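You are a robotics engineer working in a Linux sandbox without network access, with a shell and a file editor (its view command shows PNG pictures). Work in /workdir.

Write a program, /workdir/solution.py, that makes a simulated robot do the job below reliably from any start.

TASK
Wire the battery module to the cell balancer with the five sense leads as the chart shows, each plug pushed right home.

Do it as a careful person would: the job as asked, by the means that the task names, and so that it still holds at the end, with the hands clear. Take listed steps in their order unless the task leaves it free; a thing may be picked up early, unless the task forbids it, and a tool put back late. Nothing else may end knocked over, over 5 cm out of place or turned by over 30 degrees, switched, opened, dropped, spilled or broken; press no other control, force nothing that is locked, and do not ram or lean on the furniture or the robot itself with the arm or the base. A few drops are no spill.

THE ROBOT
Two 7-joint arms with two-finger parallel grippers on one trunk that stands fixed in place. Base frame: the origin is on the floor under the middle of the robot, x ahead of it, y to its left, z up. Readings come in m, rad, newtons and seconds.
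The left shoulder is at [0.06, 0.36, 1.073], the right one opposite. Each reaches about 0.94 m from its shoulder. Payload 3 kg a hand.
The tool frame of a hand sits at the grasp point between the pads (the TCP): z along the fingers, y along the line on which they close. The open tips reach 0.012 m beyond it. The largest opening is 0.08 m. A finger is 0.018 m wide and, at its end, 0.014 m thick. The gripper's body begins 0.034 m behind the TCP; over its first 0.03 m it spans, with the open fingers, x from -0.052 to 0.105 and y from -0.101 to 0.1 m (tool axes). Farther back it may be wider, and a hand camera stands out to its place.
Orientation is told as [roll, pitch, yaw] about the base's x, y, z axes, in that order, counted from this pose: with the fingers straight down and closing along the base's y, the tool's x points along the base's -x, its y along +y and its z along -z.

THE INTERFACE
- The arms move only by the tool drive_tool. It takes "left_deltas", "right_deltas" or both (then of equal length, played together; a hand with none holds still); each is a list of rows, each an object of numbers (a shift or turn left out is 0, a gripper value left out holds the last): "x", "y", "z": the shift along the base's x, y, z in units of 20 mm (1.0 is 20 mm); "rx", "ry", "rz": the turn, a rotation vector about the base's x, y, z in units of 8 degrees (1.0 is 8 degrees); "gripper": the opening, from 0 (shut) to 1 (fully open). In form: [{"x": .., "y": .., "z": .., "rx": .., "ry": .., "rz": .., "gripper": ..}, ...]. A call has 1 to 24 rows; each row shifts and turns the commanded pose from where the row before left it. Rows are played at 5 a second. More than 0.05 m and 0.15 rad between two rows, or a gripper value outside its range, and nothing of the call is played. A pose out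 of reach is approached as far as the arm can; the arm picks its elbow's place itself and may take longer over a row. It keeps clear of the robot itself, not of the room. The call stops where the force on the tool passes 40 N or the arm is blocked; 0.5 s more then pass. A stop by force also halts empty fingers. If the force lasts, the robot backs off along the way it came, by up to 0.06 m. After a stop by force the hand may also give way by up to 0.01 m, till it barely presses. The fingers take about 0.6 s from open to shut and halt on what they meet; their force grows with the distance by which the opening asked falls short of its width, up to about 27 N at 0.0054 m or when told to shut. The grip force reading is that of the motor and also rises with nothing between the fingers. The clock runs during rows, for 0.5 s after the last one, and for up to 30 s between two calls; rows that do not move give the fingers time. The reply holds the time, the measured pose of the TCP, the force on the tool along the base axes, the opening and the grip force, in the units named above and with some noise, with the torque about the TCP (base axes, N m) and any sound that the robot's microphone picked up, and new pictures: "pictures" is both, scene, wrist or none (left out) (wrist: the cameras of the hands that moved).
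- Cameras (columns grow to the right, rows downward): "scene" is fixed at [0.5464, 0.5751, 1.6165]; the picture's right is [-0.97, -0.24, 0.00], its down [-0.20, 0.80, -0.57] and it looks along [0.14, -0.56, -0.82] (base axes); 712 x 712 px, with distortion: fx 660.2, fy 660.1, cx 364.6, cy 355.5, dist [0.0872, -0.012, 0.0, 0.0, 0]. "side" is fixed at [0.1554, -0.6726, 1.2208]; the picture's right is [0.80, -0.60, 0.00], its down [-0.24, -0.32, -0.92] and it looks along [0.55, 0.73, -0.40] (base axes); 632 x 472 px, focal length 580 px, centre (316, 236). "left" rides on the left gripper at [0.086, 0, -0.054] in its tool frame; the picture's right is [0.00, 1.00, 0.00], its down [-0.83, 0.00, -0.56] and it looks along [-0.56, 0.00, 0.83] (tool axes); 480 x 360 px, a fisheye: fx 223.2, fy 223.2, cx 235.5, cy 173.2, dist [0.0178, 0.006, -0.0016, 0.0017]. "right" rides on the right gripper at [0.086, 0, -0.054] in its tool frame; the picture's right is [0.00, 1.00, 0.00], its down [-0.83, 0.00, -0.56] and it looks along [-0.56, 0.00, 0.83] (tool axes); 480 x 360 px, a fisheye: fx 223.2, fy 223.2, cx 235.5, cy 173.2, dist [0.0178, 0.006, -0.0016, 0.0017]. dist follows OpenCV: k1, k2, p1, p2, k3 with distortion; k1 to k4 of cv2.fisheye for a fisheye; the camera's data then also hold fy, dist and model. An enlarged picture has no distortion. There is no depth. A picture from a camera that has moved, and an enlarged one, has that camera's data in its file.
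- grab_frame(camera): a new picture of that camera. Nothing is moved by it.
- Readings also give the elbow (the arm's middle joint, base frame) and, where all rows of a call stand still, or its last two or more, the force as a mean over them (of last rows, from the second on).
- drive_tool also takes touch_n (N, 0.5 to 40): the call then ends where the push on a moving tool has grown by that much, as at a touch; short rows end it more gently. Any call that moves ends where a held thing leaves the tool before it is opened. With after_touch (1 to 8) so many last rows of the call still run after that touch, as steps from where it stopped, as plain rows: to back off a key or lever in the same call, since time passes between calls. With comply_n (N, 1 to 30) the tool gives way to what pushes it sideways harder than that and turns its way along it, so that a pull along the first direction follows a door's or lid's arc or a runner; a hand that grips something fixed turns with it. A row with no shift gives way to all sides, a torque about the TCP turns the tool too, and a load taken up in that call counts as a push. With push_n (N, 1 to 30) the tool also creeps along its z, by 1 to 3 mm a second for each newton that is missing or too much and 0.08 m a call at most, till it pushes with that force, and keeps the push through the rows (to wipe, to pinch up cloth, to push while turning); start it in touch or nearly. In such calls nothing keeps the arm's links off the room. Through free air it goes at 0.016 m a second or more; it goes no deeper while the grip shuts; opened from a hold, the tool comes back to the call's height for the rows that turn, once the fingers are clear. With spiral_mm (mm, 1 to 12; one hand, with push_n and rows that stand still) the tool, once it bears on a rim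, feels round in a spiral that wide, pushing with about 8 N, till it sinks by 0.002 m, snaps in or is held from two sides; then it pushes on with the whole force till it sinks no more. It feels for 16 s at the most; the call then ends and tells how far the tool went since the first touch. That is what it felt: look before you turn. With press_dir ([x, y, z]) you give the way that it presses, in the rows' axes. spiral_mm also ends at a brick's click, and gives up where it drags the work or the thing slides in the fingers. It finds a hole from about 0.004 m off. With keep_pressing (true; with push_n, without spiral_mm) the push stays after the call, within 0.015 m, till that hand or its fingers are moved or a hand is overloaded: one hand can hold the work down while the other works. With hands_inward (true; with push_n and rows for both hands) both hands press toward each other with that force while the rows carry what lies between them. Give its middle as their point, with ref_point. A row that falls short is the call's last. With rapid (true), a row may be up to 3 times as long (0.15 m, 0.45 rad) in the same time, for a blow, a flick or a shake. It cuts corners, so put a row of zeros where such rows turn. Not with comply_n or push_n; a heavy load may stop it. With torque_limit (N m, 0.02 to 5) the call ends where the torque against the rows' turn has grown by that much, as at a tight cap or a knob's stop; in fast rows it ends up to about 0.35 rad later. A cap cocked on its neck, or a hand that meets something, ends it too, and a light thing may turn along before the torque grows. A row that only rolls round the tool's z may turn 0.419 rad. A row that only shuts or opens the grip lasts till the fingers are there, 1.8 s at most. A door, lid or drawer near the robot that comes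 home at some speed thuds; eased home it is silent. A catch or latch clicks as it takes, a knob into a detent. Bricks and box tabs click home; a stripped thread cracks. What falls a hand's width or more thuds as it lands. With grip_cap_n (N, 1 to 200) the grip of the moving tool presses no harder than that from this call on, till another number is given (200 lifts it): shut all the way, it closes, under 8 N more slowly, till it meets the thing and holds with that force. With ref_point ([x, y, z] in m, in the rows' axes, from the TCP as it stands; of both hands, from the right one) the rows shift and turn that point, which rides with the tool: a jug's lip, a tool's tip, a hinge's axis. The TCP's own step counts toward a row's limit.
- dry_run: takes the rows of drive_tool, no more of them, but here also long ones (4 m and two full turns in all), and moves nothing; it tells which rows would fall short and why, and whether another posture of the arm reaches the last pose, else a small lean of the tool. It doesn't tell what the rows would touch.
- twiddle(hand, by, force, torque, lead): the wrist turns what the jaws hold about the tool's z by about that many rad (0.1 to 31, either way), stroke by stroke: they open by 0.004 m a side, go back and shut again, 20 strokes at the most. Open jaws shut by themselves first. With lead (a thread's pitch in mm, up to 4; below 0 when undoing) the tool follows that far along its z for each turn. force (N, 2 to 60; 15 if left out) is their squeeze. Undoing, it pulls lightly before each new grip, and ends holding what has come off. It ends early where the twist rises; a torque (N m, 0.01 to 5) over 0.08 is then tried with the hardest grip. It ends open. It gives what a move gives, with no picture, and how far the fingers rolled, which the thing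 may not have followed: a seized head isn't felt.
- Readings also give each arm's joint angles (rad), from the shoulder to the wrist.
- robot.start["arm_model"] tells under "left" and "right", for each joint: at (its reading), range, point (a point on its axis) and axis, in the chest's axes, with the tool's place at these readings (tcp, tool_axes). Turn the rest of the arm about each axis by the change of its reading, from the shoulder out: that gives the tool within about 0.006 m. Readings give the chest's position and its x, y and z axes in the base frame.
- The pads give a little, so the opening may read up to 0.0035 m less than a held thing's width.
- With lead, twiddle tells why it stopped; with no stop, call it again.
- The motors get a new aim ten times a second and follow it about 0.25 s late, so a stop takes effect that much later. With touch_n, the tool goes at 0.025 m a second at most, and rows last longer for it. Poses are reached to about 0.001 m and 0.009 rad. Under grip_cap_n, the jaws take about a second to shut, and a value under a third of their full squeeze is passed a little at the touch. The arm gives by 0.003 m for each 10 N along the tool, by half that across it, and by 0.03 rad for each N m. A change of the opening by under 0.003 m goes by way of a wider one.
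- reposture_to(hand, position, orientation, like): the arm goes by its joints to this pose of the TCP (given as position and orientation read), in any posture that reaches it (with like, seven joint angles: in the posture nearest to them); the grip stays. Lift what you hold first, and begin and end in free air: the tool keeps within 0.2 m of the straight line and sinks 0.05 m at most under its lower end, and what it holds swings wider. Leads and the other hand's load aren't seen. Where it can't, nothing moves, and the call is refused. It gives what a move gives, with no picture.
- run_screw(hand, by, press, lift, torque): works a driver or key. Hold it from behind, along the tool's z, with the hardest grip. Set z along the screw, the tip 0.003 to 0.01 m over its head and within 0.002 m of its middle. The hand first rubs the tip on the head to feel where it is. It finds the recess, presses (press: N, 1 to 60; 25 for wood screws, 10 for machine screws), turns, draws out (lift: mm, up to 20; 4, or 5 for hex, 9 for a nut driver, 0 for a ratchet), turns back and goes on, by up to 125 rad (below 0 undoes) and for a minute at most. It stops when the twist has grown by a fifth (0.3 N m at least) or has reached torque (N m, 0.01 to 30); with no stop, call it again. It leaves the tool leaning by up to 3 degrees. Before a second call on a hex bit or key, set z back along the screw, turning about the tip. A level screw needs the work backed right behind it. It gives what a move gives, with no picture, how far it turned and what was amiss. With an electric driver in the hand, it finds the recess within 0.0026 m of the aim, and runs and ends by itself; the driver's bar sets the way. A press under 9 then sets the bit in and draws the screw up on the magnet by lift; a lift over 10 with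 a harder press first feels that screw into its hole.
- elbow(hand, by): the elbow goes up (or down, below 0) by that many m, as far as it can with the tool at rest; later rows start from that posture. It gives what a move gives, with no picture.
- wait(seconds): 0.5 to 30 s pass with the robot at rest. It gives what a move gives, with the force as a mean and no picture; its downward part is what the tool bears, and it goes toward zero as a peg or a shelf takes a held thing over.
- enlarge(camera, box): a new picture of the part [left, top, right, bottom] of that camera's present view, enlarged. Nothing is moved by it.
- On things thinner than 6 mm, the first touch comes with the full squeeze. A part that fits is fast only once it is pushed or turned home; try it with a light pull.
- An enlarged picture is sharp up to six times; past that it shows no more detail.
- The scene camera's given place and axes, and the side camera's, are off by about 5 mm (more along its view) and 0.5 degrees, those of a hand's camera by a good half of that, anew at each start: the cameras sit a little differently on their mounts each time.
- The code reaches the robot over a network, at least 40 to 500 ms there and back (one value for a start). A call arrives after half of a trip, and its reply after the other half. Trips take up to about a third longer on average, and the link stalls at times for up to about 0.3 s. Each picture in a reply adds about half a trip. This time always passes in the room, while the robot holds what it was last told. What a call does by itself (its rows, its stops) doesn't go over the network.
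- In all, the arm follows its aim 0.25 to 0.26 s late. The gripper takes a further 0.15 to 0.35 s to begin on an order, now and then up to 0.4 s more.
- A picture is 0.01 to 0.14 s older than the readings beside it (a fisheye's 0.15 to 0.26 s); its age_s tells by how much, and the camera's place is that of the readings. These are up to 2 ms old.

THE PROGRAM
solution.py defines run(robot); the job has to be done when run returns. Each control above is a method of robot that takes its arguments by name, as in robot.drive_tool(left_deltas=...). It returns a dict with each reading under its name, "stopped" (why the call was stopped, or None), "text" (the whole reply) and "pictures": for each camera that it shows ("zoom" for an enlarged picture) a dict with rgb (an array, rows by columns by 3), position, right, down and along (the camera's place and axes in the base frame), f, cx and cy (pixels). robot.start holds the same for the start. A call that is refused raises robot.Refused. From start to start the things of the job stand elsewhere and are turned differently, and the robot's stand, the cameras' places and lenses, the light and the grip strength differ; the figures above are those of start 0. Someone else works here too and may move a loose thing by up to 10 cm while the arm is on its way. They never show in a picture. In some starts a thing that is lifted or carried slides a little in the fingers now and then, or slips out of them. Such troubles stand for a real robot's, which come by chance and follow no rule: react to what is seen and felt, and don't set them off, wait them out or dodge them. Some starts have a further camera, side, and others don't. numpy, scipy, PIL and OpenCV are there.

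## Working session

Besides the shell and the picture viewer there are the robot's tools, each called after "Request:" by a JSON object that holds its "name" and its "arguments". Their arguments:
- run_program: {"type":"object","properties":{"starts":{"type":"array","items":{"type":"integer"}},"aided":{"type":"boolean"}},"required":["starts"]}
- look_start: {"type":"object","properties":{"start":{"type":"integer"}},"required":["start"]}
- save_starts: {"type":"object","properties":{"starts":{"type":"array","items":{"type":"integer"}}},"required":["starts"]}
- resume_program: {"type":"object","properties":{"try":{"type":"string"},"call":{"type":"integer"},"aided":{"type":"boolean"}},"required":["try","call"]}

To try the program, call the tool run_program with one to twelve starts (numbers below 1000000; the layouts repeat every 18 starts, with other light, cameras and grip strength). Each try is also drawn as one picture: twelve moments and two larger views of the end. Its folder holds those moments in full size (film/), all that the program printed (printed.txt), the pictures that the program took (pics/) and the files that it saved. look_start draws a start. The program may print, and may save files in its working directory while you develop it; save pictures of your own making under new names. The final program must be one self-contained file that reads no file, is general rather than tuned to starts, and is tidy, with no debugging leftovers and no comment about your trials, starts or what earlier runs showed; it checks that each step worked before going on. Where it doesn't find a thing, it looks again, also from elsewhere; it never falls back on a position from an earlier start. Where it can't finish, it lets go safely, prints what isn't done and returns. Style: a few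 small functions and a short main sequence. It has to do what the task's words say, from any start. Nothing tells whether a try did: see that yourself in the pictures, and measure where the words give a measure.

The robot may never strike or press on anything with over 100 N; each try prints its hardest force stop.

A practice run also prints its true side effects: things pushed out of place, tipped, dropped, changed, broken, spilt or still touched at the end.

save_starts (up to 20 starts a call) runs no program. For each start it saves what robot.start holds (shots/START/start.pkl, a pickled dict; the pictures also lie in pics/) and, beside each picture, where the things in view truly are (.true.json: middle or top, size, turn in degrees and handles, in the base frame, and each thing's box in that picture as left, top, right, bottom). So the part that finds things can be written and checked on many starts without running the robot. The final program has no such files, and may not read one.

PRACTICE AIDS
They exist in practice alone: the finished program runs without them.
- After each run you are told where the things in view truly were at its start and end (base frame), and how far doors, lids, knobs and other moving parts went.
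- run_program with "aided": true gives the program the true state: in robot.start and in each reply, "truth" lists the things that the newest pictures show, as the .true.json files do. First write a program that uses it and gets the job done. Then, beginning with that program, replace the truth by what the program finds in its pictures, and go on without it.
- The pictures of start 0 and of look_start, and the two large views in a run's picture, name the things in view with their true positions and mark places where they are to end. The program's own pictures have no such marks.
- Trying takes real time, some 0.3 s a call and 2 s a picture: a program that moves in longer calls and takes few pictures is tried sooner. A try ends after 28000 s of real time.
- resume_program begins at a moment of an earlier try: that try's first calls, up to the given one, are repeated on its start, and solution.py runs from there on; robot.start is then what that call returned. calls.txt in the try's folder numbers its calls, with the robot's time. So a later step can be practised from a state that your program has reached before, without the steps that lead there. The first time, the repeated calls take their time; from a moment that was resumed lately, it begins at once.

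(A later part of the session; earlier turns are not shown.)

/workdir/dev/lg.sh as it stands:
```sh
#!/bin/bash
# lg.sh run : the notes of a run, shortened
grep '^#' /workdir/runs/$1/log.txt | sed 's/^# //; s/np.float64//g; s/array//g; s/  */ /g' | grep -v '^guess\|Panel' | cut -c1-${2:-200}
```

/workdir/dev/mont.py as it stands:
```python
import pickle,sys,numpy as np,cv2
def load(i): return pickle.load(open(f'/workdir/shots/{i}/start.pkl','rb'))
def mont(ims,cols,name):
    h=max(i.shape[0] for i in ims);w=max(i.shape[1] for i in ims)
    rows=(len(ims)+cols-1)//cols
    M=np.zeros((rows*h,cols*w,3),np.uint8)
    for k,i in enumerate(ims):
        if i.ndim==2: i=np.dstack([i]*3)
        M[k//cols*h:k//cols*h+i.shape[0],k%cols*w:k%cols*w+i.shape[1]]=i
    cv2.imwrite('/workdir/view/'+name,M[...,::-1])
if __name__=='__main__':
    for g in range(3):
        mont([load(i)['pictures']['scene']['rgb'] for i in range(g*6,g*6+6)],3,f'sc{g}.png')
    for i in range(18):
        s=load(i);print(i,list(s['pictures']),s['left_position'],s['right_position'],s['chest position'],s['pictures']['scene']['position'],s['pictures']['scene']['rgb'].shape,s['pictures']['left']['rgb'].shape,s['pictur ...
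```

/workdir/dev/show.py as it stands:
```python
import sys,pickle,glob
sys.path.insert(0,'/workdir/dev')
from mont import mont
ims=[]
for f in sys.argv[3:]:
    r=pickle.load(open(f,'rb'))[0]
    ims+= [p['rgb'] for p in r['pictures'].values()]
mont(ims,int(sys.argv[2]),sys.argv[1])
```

Request:
{"name": "run_program", "arguments": {"starts": [91,100,110], "aided": true}}

```text
start 91: the program ran to its end; ended at 1618 s after 699 calls; force stops 1, the hardest at 53 N; side effects: none; picture: runs/019_start91/film.png
truly, at the start (base frame, m): black sense lead middle [0.713, 0.302, 0.742]; black plug middle [0.771, 0.567, 0.747], turned 168.0 degrees; black plug middle [0.655, 0.036, 0.747], turned 168.0 degrees; white sense lead middle [0.592, 0.32, 0.742]; white plug middle [0.593, 0.588, 0.747], turned -180.0 degrees; white plug middle [0.592, 0.061, 0.747], turned 155.0 degrees; yellow sense lead middle [0.757, 0.173, 0.742]; yellow plug middle [0.716, 0.441, 0.747], turned -164.0 degrees; yellow plug middle [0.776, -0.099, 0.747], turned -176.0 degrees; blue sense lead middle [0.568, 0.229, 0.743]; blue plug middle [0.613, 0.493, 0.747], turned 175.0 degrees; blue plug middle [0.566, -0.035, 0.747], turned 180.0 degrees; red sense lead middle [0.703, 0.057, 0.743]; red plug middle [0.708, 0.329, 0.747], turned -179.0 degrees; red plug middle [0.677, -0.213, 0.747], turned 173.0 degrees
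truly, at the end (base frame, m): black sense lead middle [0.663, 0.271, 0.763]; black plug middle [0.76, 0.455, 0.79], turned 90.0 degrees; black plug middle [0.76, 0.155, 0.79], turned -90.0 degrees; white sense lead middle [0.679, 0.215, 0.766]; white plug middle [0.759, 0.415, 0.79], turned 50.0 degrees; white plug middle [0.758, 0.115, 0.79], turned -90.0 degrees; yellow sense lead middle [0.662, 0.261, 0.764]; yellow plug middle [0.76, 0.375, 0.79], turned 90.0 degrees; yellow plug middle [0.76, 0.075, 0.79], turned -80.0 degrees; blue sense lead middle [0.659, 0.166, 0.759]; blue plug middle [0.76, 0.335, 0.79], turned 90.0 degrees; blue plug middle [0.76, 0.035, 0.79], turned -90.0 degrees; red sense lead middle [0.711, 0.151, 0.779]; red plug middle [0.76, 0.295, 0.79], turned 90.0 degrees; red plug middle [0.76, -0.005, 0.79], turned -90.0 degrees
first [] 10 {'shift': 5, 'plug_in': 11, 'trouble': 1, 'press': 1}
after ('balancer', 2) [] 10 {'shift': 5, 'plug_in': 11, 'trouble': 1, 'press': 4}
after ('module', 1) [('balancer', 1)] 10 {'shift': 6, 'plug_in': 20, 'trouble': 5, 'press': 8, 'haul': 2}

start 100: the program crashed; ended at 778 s after 397 calls; force stops 1, the hardest at 48 N; side effects: sense black is still touched; sense white is still touched; picture: runs/019_start100/film.png
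truly, at the start (base frame, m): black sense lead middle [0.667, 0.211, 0.742]; black plug middle [0.661, 0.483, 0.747], turned -179.0 degrees; black plug middle [0.672, -0.061, 0.747], turned -179.0 degrees; white sense lead middle [0.598, 0.189, 0.742]; white plug middle [0.621, 0.46, 0.747], turned 175.0 degrees; white plug middle [0.574, -0.082, 0.747], turned 175.0 degrees; yellow sense lead middle [0.732, 0.183, 0.742]; yellow plug middle [0.741, 0.452, 0.747], turned -178.0 degrees; yellow plug middle [0.726, -0.087, 0.747], turned 178.0 degrees; blue sense lead middle [0.625, 0.105, 0.742]; blue plug middle [0.632, 0.377, 0.747], turned 178.0 degrees; blue plug middle [0.618, -0.167, 0.747], turned 178.0 degrees; red sense lead middle [0.704, -0.024, 0.743]; red plug middle [0.751, 0.234, 0.747], turned 153.0 degrees; red plug middle [0.691, -0.292, 0.747], turned 174.0 degrees
truly, at the end (base frame, m): black sense lead middle [0.725, 0.135, 0.825]; black plug middle [0.759, 0.353, 0.79], turned 94.0 degrees; black plug middle [0.759, 0.052, 0.793], turned -79.0 degrees; white sense lead middle [0.72, 0.117, 0.837]; white plug middle [0.76, 0.315, 0.79], turned 90.0 degrees; white plug middle [0.759, 0.014, 0.792], turned -89.0 degrees; yellow sense lead middle [0.708, 0.155, 0.819]; yellow plug middle [0.76, 0.275, 0.79], turned -63.0 degrees; yellow plug middle [0.76, -0.025, 0.79], turned -132.0 degrees; blue sense lead middle [0.674, 0.065, 0.785]; blue plug middle [0.76, 0.235, 0.79], turned 90.0 degrees; blue plug middle [0.76, -0.065, 0.79], turned -90.0 degrees; red sense lead middle [0.703, 0.022, 0.795]; red plug middle [0.76, 0.194, 0.79], turned 91.0 degrees; red plug middle [0.76, -0.105, 0.79], turned -90.0 degrees; wiring chart middle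 [1.063, -0.012, 0.902], turned -103.0 degrees
first [] 10 {'shift': 3, 'haul': 1, 'plug_in': 10}
Traceback (most recent call last):
  File "solution.py", line 1233, in run
    print('after', socket, check_and_mend(rig, bench), len(bench.home), dict(SPY.count))
                           ~~~~~~~~~~~~~~^^^^^^^^^^^^
  File "solution.py", line 1121, in check_and_mend
    doubts = doubtful_plugs(rig, bench, 0.0013)
  File "solution.py", line 1034, in doubtful_plugs
    return [socket for device in devices for socket, gap in gaps(rig, bench, device).items() if gap > limit]
                                                            ~~~~^^^^^^^^^^^^^^^^^^^^
  File "solution.py", line 1178, in g
    r = f(*a, **k); hook(r, *a, **k); return r
  File "solution.py", line 1020, in gaps
    travel(rig, bench, hand, np.array([*panel.centre + [-0.032, 0, 0.175], SIDE[hand] * 90, 0]), rest=2)
    ~~~~~~^^^^^^^^^^^^^^^^^^^^^^^^^^^^^^^^^^^^^^^^^^^^^^^^^^^^^^^^^^^^^^^^^^^^^^^^^^^^^^^^^^^^^^^^^^^^^^
  File "solution.py", line 795, in travel
    rig.go(hand, *first, *route, goal, **options)
    ~~~~~~^^^^^^^^^^^^^^^^^^^^^^^^^^^^^^^^^^^^^^^
  File "solution.py", line 215, in go
    raise Trouble(f'the {hand} hand did not reach its place ({stopped})')
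<run_path>.Trouble: the right hand did not reach its place (stopped in row 10 (right hand): the force on the tool passed its limit at 48 N (the readings are from after the stop); the commanded pose is now the measured one)

start 110: the program ran to its end; ended at 1267 s after 667 calls; force stops 2, the hardest at 60 N; side effects: none; picture: runs/019_start110/film.png
truly, at the start (base frame, m): black sense lead middle [0.643, 0.287, 0.742]; black plug middle [0.626, 0.555, 0.747], turned 175.0 degrees; black plug middle [0.666, 0.017, 0.747], turned -176.0 degrees; white sense lead middle [0.65, 0.328, 0.743]; white plug middle [0.681, 0.597, 0.747], turned 170.0 degrees; white plug middle [0.593, 0.064, 0.749], turned 162.0 degrees; yellow sense lead middle [0.741, 0.315, 0.742]; yellow plug middle [0.77, 0.585, 0.747], turned 174.0 degrees; yellow plug middle [0.712, 0.045, 0.747], turned 174.0 degrees; blue sense lead middle [0.592, 0.229, 0.742]; blue plug middle [0.597, 0.5, 0.747], turned -179.0 degrees; blue plug middle [0.601, -0.041, 0.747], turned 176.0 degrees; red sense lead middle [0.697, 0.216, 0.742]; red plug middle [0.708, 0.487, 0.747], turned 178.0 degrees; red plug middle [0.686, -0.056, 0.747], turned 178.0 degrees
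truly, at the end (base frame, m): black sense lead middle [0.645, 0.291, 0.755]; black plug middle [0.76, 0.455, 0.79], turned 90.0 degrees; black plug middle [0.76, 0.155, 0.79], turned -90.0 degrees; white sense lead middle [0.639, 0.269, 0.761]; white plug middle [0.76, 0.415, 0.79], turned 91.0 degrees; white plug middle [0.76, 0.115, 0.79], turned -90.0 degrees; yellow sense lead middle [0.655, 0.251, 0.757]; yellow plug middle [0.76, 0.375, 0.79], turned 90.0 degrees; yellow plug middle [0.76, 0.075, 0.79], turned -90.0 degrees; blue sense lead middle [0.672, 0.227, 0.764]; blue plug middle [0.76, 0.335, 0.79], turned 89.0 degrees; blue plug middle [0.76, 0.035, 0.79], turned -91.0 degrees; red sense lead middle [0.678, 0.19, 0.77]; red plug middle [0.76, 0.295, 0.79], turned -89.0 degrees; red plug middle [0.76, -0.005, 0.79], turned -90.0 degrees
first [] 10 {'shift': 5, 'plug_in': 10}
after ('balancer', 2) [] 10 {'shift': 5, 'plug_in': 21, 'press': 1, 'haul': 2, 'trouble': 8}
after ('module', 1) [] 10 {'shift': 6, 'plug_in': 26, 'press': 4, 'haul': 3, 'trouble': 11}
```

```bash
cd /workdir && for s in 91 110 100; do echo == $s; dev/lg.sh 019_start$s 200 | grep -v "^fit\|^true" | awk '/gaps/{f=1} f' ; done
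```

```text
== 91
gaps {'b0': -0.5, 'b1': 1.1, 'b2': 0.1, 'b3': -0.0, 'b4': 0.7}
gaps {'m0': -0.9, 'm1': 0.3, 'm2': 0.1, 'm3': -0.0, 'm4': 0.2}
PRESSED [(('balancer', 1), True)]
gaps {'b0': -0.6, 'b1': 0.6, 'b2': -0.0, 'b3': 0.1, 'b4': 0.9}
gaps {'m0': -0.8, 'm1': 0.3, 'm2': 0.3, 'm3': -0.0, 'm4': 0.1}
SABOTAGE ('balancer', 2)
gaps {'b0': -0.2, 'b1': 0.9, 'b2': -32.9, 'b3': 1.1, 'b4': 1.6}
gaps {'m0': -0.9, 'm1': 0.3, 'm2': 0.3, 'm3': -0.1, 'm4': 0.2}
PRESSED [(('balancer', 4), True), (('balancer', 3), True), (('balancer', 1), True)]
gaps {'b0': -0.1, 'b1': 0.3, 'b2': -33.0, 'b3': 0.6, 'b4': 0.8}
gaps {'m0': -0.7, 'm1': 0.5, 'm2': 0.4, 'm3': -0.1, 'm4': 0.3}
SABOTAGE ('module', 1)
gaps {'b0': -0.1, 'b1': 0.5, 'b2': -33.3, 'b3': 0.6, 'b4': 0.5}
gaps {'m0': -0.7, 'm1': 26.1, 'm2': 0.4, 'm3': -0.0, 'm4': 0.2}
PRESSED [(('module', 1), False)]
gaps {'b0': -0.1, 'b1': 0.4, 'b2': -33.2, 'b3': 0.5, 'b4': 0.7}
gaps {'m0': -0.7, 'm2': 0.4, 'm3': 0.1, 'm4': 0.3}
PRESSED []
ends m1(40,11,-1)Xh
STEP ('balancer', 1) haul left (0, 18.0, -0.005)
haul [([ 0.553 , 0.2999, 1.2062, -70. , 0. ]), ([ 0.553 , 0.1749, 1.2062, -70. , 0. ])] [0.6728 0.3595 0.7476]
gaps {'b0': -0.6, 'b2': 28.4, 'b3': 0.1, 'b4': 0.2}
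gaps {'m0': -0.6, 'm2': 0.2, 'm3': 0.1, 'm4': 0.2}
PRESSED [(('balancer', 2), False)]
ends m1(116,-59,55)-28 b1(169,-289,-96)0 b2(42,16,14)Xh
STEP ('balancer', 1) plug_in left (0, 18.0, -0.005)
held seen [-0. 0.2 2.9] -4.3 true [(([ 1.6, -0.4, 2.6]), (-1.9))]
depth [-1.5068 0.2397 0.1213 -0.6789 -1.2696] True
ends m1(116,-58,58)ch b2(42,15,13)Xh
STEP ('module', 1) shift left (242, 26, 0.004)
ends m1(121,100,100)0 b2(41,17,14)Xh
STEP ('module', 1) plug_in left (0, 18.0, -0.005)
held seen [-0. 0.4 -0. ] -1.9 true [(([0.6, 0.4, 0.5]), (-0.9))]
depth [-0.1416 -0.0709 -0.2559 -0.0995 -1.2307] True
ends b2(41,16,14)Xh
STEP ('module', 2) haul left (0, 18.0, -0.005)
haul [([ 0.553 , 0.2205, 1.2062, 70. , 0. ]), ([ 0.553 , 0.3455, 1.2062, 70. , 0. ])] [0.6715 0.1601 0.7482]
gaps {'b0': -0.3, 'b1': 0.4, 'b3': 0.0, 'b4': 0.2}
gaps {'m0': -0.3, 'm1': 0.3, 'm3': 0.0, 'm4': 0.3}
PRESSED []
ends m2(162,273,84)0 b2(84,73,-38)15
STEP ('module', 2) plug_in left (0, 18.0, -0.005)
held seen [0. 0.6 2.2] 1.0 true [(([-2.6, 0.3, 3.2]), (-0.7))]
depth [ 2.7782 0.0286 -0.9111 0.1713 -0.371 ] True
ends b2(84,56,-38)0
STEP ('balancer', 2) plug_in right (0, 18.0, -0.005)
TROUBLE the plug is no longer where it was
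ends b2(84,56,-38)15
STEP ('balancer', 2) plug_in right (15, 18.0, -0.005)
held seen [0. 2. 1.9] 4.3 true [(([ 0.3, 0. , -0.8]), (5.5))]
depth [-28.5239 0.5064 -0.3027 0.1621 4.1162] False
held seen [0. 1.3 1.1] -0.5 true [(([-1.1, 0.3, -0.8]), (0.6))]
depth [-25.2873 -1.0429 2.6864 1.3049 -2.2627] False
TROUBLE the right hand did not reach its place (stopped in row 10 (right hand): the force on the tool passed its limit at 53 N (the readings are from after the stop); the commanded pose is now the mea
gaps {'b0': -0.4, 'b1': 13.5, 'b3': 0.0, 'b4': 0.2}
gaps {'m0': -0.5, 'm1': 0.1, 'm2': 0.3, 'm3': -0.0, 'm4': 0.1}
PRESSED [(('balancer', 1), False)]
ends b1(38,-80,-41)Xh/0.06 b2(131,-30,-52)-15
STEP ('balancer', 2) plug_in right (-15, 18.0, -0.005)
TROUBLE the plug is no longer where it was
ends b1(38,-79,-38)Xh/0.07 b2(132,-30,-52)28
STEP ('balancer', 2) plug_in right (28, 18.0, -0.005)
held seen [ 0. -0. 1.] 1.0 true [(([ 0.9, 0.4, -0.6]), (-6.9))]
depth [-32.0534 -4.0931 2.0625 0.9865 -0.4289] False
held seen [-0. -0. 2.8] -4.8 true [(([0.4, 0. , 0.6]), (-3.3))]
depth [-1.3515 -0.8924 1.1914 -0.4191 -1.5747] True
ends b1(207,-118,-129)0
STEP ('balancer', 1) plug_in left (0, 18.0, -0.005)
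held seen [ 0. 0.3 -0.1] -2.4 true [(([0.3, 0.4, 0.1]), (-0.9))]
depth [-19.4648 1.3895 1.6404 -0.2526 -1.7661] False
held seen [-0. -0.1 -4.9] 2.4 true [(([-6.7, -0.5, -2.6]), (-0.9))]
depth [-18.3469 -0.8618 -4.9719 0.2217 1.9198] False
TROUBLE the plug did not go home
ends b1(151,-89,-91)15
STEP ('balancer', 1) plug_in left (15, 18.0, -0.005)
held seen [-0. 0.1 2. ] -1.9 true [(([ 1.8, -0.2, 0.6]), (0.2))]
depth [-3.7313 0.3393 0.494 -0.4086 -1.8044] True
gaps {'b0': -0.3, 'b1': 2.9, 'b2': 0.0, 'b3': -0.0, 'b4': 0.1}
gaps {'m0': -0.5, 'm1': 0.9, 'm2': 0.3, 'm3': -0.0, 'm4': 0.2}
PRESSED [(('balancer', 1), True)]
gaps {'b0': -0.2, 'b1': 2.8, 'b2': 0.0, 'b3': -0.0, 'b4': 0.2}
gaps {'m0': -0.4, 'm1': 0.8, 'm2': 0.2, 'm3': -0.0, 'm4': 0.1}
== 110
gaps {'b0': -0.6, 'b1': -0.0, 'b2': 0.1, 'b3': 0.1, 'b4': 0.7}
gaps {'m0': -0.7, 'm1': 0.1, 'm2': 0.2, 'm3': -0.0, 'm4': 0.1}
SABOTAGE ('balancer', 2)
gaps {'b0': -0.6, 'b1': -0.0, 'b2': 25.5, 'b3': 0.0, 'b4': 0.2}
gaps {'m0': -0.7, 'm1': -0.0, 'm2': 0.3, 'm3': 0.0, 'm4': 0.2}
PRESSED [(('balancer', 2), False)]
gaps {'b0': -0.8, 'b1': 0.2, 'b3': 0.1, 'b4': 0.3}
gaps {'m0': -0.7, 'm1': 0.1, 'm2': 0.2, 'm3': -0.0, 'm4': 0.3}
PRESSED []
ends b2(39,8,15)Xh
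STEP ('module', 2) haul left (0, 18.0, -0.005)
haul [([ 0.5524, 0.2067, 1.2063, 70. , 0. ]), ([ 0.5524, 0.3367, 1.2063, 70. , 0. ])] [0.6705 0.1511 0.7479]
gaps {'b0': -0.6, 'b1': 0.1, 'b3': 0.1, 'b4': 0.5}
gaps {'m0': -0.6, 'm1': 0.1, 'm3': 0.1, 'm4': 0.3}
PRESSED []
ends m2(172,309,101)0 b2(115,97,-40)15
STEP ('module', 2) plug_in left (0, 18.0, -0.005)
held seen [0. 1.3 3.3] -1.4 true [(([ 1.1, -0.2, 1.9]), (-1.0))]
depth [-1.5648 0.26 1.1032 0.0395 -1.0404] True
ends b2(123,95,-42)0
STEP ('balancer', 2) plug_in right (0, 18.0, -0.005)
TROUBLE the plug is no longer where it was
ends b2(124,95,-42)15
STEP ('balancer', 2) plug_in right (15, 18.0, -0.005)
TROUBLE the plug is no longer where it was
ends b2(124,95,-42)28
STEP ('balancer', 2) plug_in right (28, 18.0, -0.005)
TROUBLE the plug is no longer where it was
ends b2(124,95,-42)0
STEP ('balancer', 2) plug_in right (0, 18.0, -0.005)
TROUBLE the plug is no longer where it was
ends b2(124,95,-42)15
STEP ('balancer', 2) plug_in right (15, 18.0, -0.005)
TROUBLE the plug is no longer where it was
ends b2(124,95,-42)28
STEP ('balancer', 2) plug_in right (28, 18.0, -0.005)
TROUBLE the plug is no longer where it was
ends b2(124,95,-42)0
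STEP ('balancer', 2) plug_in right (0, 18.0, -0.005)
TROUBLE the plug is no longer where it was
ends b2(124,95,-42)15
STEP ('balancer', 2) plug_in right (15, 18.0, -0.005)
TROUBLE the plug is no longer where it was
ends b2(124,95,-42)28
STEP ('module', 2) haul left (0, 18.0, -0.005)
haul [([ 0.4985, 0.3293, 1.2063, 70. , 0. ]), ([ 0.4985, 0.3943, 1.2063, 70. , 0. ])] [0.6175 0.2093 0.7477]
gaps {'b0': -0.5, 'b1': 0.1, 'b3': 0.1, 'b4': 0.6}
gaps {'m0': -0.6, 'm1': 0.2, 'm3': 0.1, 'm4': 0.1}
PRESSED []
ends m2(125,364,92)0 b2(161,153,-65)0/0.03
STEP ('module', 2) plug_in left (0, 18.0, -0.005)
held seen [-0. 1.3 2.4] -0.0 true [(([-1.1, 0.3, 2.2]), (-0.8))]
depth [ 1.3269 0.4595 0.4756 -0.0441 -1.0402] True
ends b2(159,152,-61)0
STEP ('balancer', 2) plug_in left (0, 18.0, -0.005)
held seen [0. 1.4 2.3] -2.4 true [(([1.4, 0.4, 1.2]), (-1.7))]
depth [-0.9573 0.6989 0.4784 -0.005 -1.3078] True
gaps {'b0': -0.7, 'b1': 0.1, 'b2': -0.0, 'b3': 0.1, 'b4': 0.6}
gaps {'m0': -0.7, 'm1': 0.0, 'm2': 0.2, 'm3': -0.0, 'm4': 0.2}
SABOTAGE ('module', 1)
gaps {'b0': -0.5, 'b1': 0.4, 'b2': -0.0, 'b3': 0.1, 'b4': 0.5}
gaps {'m0': -0.6, 'm1': 13.2, 'm2': 0.3, 'm3': -0.0, 'm4': 0.2}
PRESSED [(('module', 1), False)]
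gaps {'b0': -0.6, 'b1': 0.1, 'b2': -0.0, 'b3': 0.1, 'b4': 0.6}
gaps {'m0': -0.5, 'm2': 0.4, 'm3': 0.1, 'm4': 0.2}
PRESSED []
ends m1(41,3,-15)Xh
STEP ('balancer', 1) haul left (0, 18.0, -0.005)
haul [([ 0.5524, 0.2916, 1.2063, -70. , 0. ]), ([ 0.5524, 0.1666, 1.2063, -70. , 0. ])] [0.6714 0.3516 0.7477]
gaps {'b0': -0.4, 'b2': 0.0, 'b3': 0.4, 'b4': 0.7}
gaps {'m0': -0.5, 'm2': 0.2, 'm3': 0.1, 'm4': 0.1}
PRESSED []
ends m1(101,-116,25)0/0.11 b1(171,-299,-98)0
STEP ('balancer', 1) plug_in left (0, 18.0, -0.005)
held seen [-0. 0.8 3. ] -2.9 true [(([ 0.6, -1. , 1.6]), (-1.8))]
depth [-1.3311 0.0491 0.7227 0.4919 -1.3267] True
ends m1(96,-124,29)0/0.10
STEP ('module', 1) plug_in left (0, 18.0, -0.005)
TROUBLE a lead lies over the plug
ends m1(96,-124,29)15/0.09
STEP ('module', 1) plug_in left (15, 18.0, -0.005)
TROUBLE the left hand did not reach its place (stopped in row 9 (left hand): the force on the tool passed its limit at 60 N (the readings are from after the stop); the commanded pose is now the measur
TROUBLE the left hand did not reach its place (stopped in row 4 (left hand): the force on the tool passed its limit at 45 N (the readings are from after the stop); the commanded pose is now the measur
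ends m1(129,-42,3)-15
STEP ('module', 1) plug_in left (-15, 18.0, -0.005)
held seen [-0. 0.8 -0. ] 1.0 true [(([-2.2, -0.4, -0.4]), (0.9))]
depth [ 2.025 -0.4409 -0.0061 0.18 -1.2308] True
gaps {'b0': -0.7, 'b1': 0.1, 'b2': -0.0, 'b3': 0.1, 'b4': 3.1}
gaps {'m0': -0.5, 'm1': -0.0, 'm2': 0.3, 'm3': 0.0, 'm4': 13.4}
PRESSED [(('balancer', 4), True), (('module', 4), False)]
gaps {'b0': -0.5, 'b1': 0.5, 'b2': -0.0, 'b3': 0.0, 'b4': 0.1}
gaps {'m0': -0.5, 'm1': 0.4, 'm2': 0.1, 'm3': 0.1}
PRESSED []
ends m4(145,43,160)c
STEP ('module', 4) shift left (0, -32, 0.004)
ends m4(178,74,105)0
STEP ('module', 4) plug_in left (0, 18.0, -0.005)
held seen [0. 1. 1.4] -0.0 true [(([ 2.1, 0.2, -0.5]), (1.1))]
depth [-2.2573 -0.4407 1.5756 0.6839 -2.2999] True
gaps {'b0': -0.7, 'b1': 1.0, 'b2': -0.0, 'b3': 0.1, 'b4': 0.2}
gaps {'m0': -0.5, 'm1': 0.1, 'm2': 0.1, 'm3': -0.0, 'm4': 0.1}
== 100
gaps {'b0': -0.3, 'b1': 0.1, 'b2': 0.2, 'b3': 0.3, 'b4': -0.0}
gaps {'m0': -0.7, 'm1': 0.0, 'm2': 0.1, 'm3': -0.0, 'm4': 0.0}
SABOTAGE ('balancer', 2)
gaps {'b0': -0.3, 'b1': 0.2, 'b2': 14.5, 'b3': 0.0, 'b4': -0.0}
gaps {'m0': -0.4, 'm1': -0.0, 'm2': 0.3, 'm3': 0.1, 'm4': 0.4}
PRESSED [(('balancer', 2), False)]
gaps {'b0': -0.2, 'b1': 0.3, 'b3': 0.1, 'b4': 0.0}
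gaps {'m0': -0.4, 'm1': -0.0, 'm2': 0.3, 'm3': 0.1, 'm4': 0.5}
PRESSED []
ends b2(41,2,10)Xh
STEP ('module', 2) haul left (0, 18.0, -0.005)
haul [([ 0.553 , 0.1069, 1.2055, 70. , 0. ]), ([ 0.553 , 0.2319, 1.2055, 70. , 0. ])] [0.6712 0.0464 0.7475]
gaps {'b0': -0.1, 'b1': 0.3, 'b3': 0.1, 'b4': 0.0}
gaps {'m0': -0.5, 'm1': 0.1, 'm3': 0.1, 'm4': 0.5}
PRESSED []
ends m2(182,296,70)0 b2(107,87,-28)0/0.08
STEP ('module', 2) plug_in left (0, 18.0, -0.005)
held seen [ 0. 1.1 -1.3] -0.5 true [(([ 0.1, 0.1, -1.4]), (1.1))]
depth [-0.0307 1.0345 0.6814 -0.2765 -1.974 ] True
ends b2(106,86,-26)0/0.09
STEP ('balancer', 2) plug_in right (0, 18.0, -0.005)
TROUBLE a lead lies over the plug
ends b2(106,85,-26)15/0.09
STEP ('balancer', 2) plug_in right (15, 18.0, -0.005)
held seen [0. 2. 0.1] 3.3 true [(([ 1.6, -0.4, -0.2]), (0.2))]
depth [-1.3434 -0.1461 -0.1381 1.3195 2.4741] True
TROUBLE the right hand did not reach its place (stopped in row 10 (right hand): the force on the tool passed its limit at 48 N (the readings are from after the stop); the commanded pose is now the mea
```

```bash
cd /workdir && grep -B7 -m2 "no longer" runs/019_start110/log.txt | sed 's/ q \[[^]]*\]//' | cut -c1-150; grep -B7 -m2 "no longer" runs/019_start91/log.txt | grep "enlarge\|guess\|true" | cut -c1-150; tail -42 runs/019_start91/log.txt | sed 's/ q \[[^]]*\]//; s/stops so far[^N]*N//' | grep -v "^# fit" | head -22 | cut -c1-220
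```

```text
359 666.5 drive r 9 [0.6078, 0.1256, 0.8682] [0.0, -10.6, -41.7] F [-0.3, -0.3, -0.3] w 0.022
360 enlarge right [240, 58, 376, 195]
361 668.6 drive r 6 [0.6486, 0.1715, 0.8402] [0.1, -18.9, -41.5] F [-0.9, 0.6, -0.7] w 0.022
362 enlarge right [149, 44, 323, 217]
# fit None
# guess yellow[648.9 169.1 747.7] y-41.6 p1.1 r-2 c0.00 m0.17
# true [([0.651, 0.166, 0.747], -146.0, 89)]
# TROUBLE the plug is no longer where it was
--
368 681.6 drive r 7 [0.6195, 0.1173, 0.867] [0.1, -10.8, -26.7] F [0.1, -0.2, -1.6] w 0.0292
369 enlarge right [238, 58, 376, 196]
370 683.8 drive r 6 [0.6473, 0.1697, 0.8396] [0.0, -18.7, -26.4] F [0.0, 0.1, 0.3] w 0.0292
371 enlarge right [151, 44, 325, 218]
# fit None
# guess yellow[648.2 168.9 747.7] y-41.7 p1.1 r-2 c0.00 m0.17
# true [([0.651, 0.166, 0.747], -146.0, 89)]
# TROUBLE the plug is no longer where it was
514 enlarge right [232, 62, 367, 197]
516 enlarge right [146, 46, 324, 224]
# guess yellow[688.6 132.  748.1] y-38.1 p-0.2 r0 c0.00 m0.12
# true [([0.69, 0.131, 0.746], -145.0, 90)]
577 enlarge right [237, 64, 377, 204]
579 enlarge right [146, 44, 322, 220]
# guess yellow[641.5  45.6 748.1] y-52.4 p-0.2 r8 c0.01 m0.22
# true [([0.641, 0.043, 0.751], 50.0, 89)]
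# gaps {'b0': -0.3, 'b1': 2.9, 'b2': 0.0, 'b3': -0.0, 'b4': 0.1}
682 1581.0 drive l 10 [0.7422, 0.3755, 0.9675] [0.0, 0.0, 89.9] F [0.2, 0.5, 0.7] w 0.022 
683 enlarge left [194, 12, 259, 209]
# gaps {'m0': -0.5, 'm1': 0.9, 'm2': 0.3, 'm3': -0.0, 'm4': 0.2}
684 1588.4 drive l 21 [0.7512, 0.1121, 0.8288] [0.1, -18.0, 0.0] F [-0.6, -0.1, 0.7] w 0.024 
685 1590.4 drive l 1 [0.7511, 0.1143, 0.8027] [0.0, -18.0, 0.0] F [0.4, 0.3, -0.2] w 0.024 
686 1591.8 drive l 1 [0.751, 0.1144, 0.8028] [0.1, -18.0, 0.0] F [0.6, 0.3, 0.3] w 0.011 
687 1594.2 drive l 8 [0.7516, 0.1143, 0.8031] [0.2, -17.4, 0.0] F [-16.7, 2.8, 3.5] w 0.011 
688 1596.5 drive l 1 [0.7512, 0.1144, 0.8032] [0.2, -17.4, 0.0] F [0.3, 0.2, -0.2] w 0.022 
689 1597.8 drive l 2 [0.7556, 0.1158, 0.8517] [0.0, -18.0, 0.1] F [0.3, -0.2, -1.3] w 0.022 
# PRESSED [(('balancer', 1), True)]
690 1601.6 drive l 15 [0.743, 0.0738, 0.9678] [-0.4, -0.2, 89.8] F [0.0, 0.4, 0.8] w 0.022 
691 enlarge left [196, 13, 261, 209]
# gaps {'b0': -0.2, 'b1': 2.8, 'b2': 0.0, 'b3': -0.0, 'b4': 0.2}
692 1606.8 drive l 10 [0.7409, 0.3761, 0.9663] [-0.5, -0.2, 89.8] F [-0.8, -0.1, 0.1] w 0.022 
693 enlarge left [193, 11, 260, 209]
# gaps {'m0': -0.4, 'm1': 0.8, 'm2': 0.2, 'm3': -0.0, 'm4': 0.1}
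694 1610.2 drive l 1 [0.741, 0.3762, 0.9664] [-0.5, -0.2, 89.7] F [-0.1, 0.2, -0.1] w 0.0331 
695 1611.4 drive l 2 [0.7424, 0.375, 1.0184] [-0.4, -0.2, 89.7] F [0.7, 0.0, 0.1] w 0.0331 
696 1614.5 drive l 11 [0.5509, 0.3713, 1.0213] [-0.4, -0.1, -0.2] F [0.5, -0.4, -0.4] w 0.0331 
697 1615.7 drive r 1 [0.5873, -0.3455, 0.9307] [-0.1, -10.1, -0.1] F [-0.3, 0.6, -0.2] w 0.035 
698 1616.9 drive r 2 [0.5865, -0.3454, 0.9812] [-0.1, -10.1, -0.1] F [0.3, -0.1, -0.8] w 0.035 
```

```bash
cd /workdir && python3 dev/show.py a.png 4 runs/019_start110/p{360,362}.pkl runs/019_start91/p{514,516,577,579,691,693}.pkl
```

```text
(no output)
```

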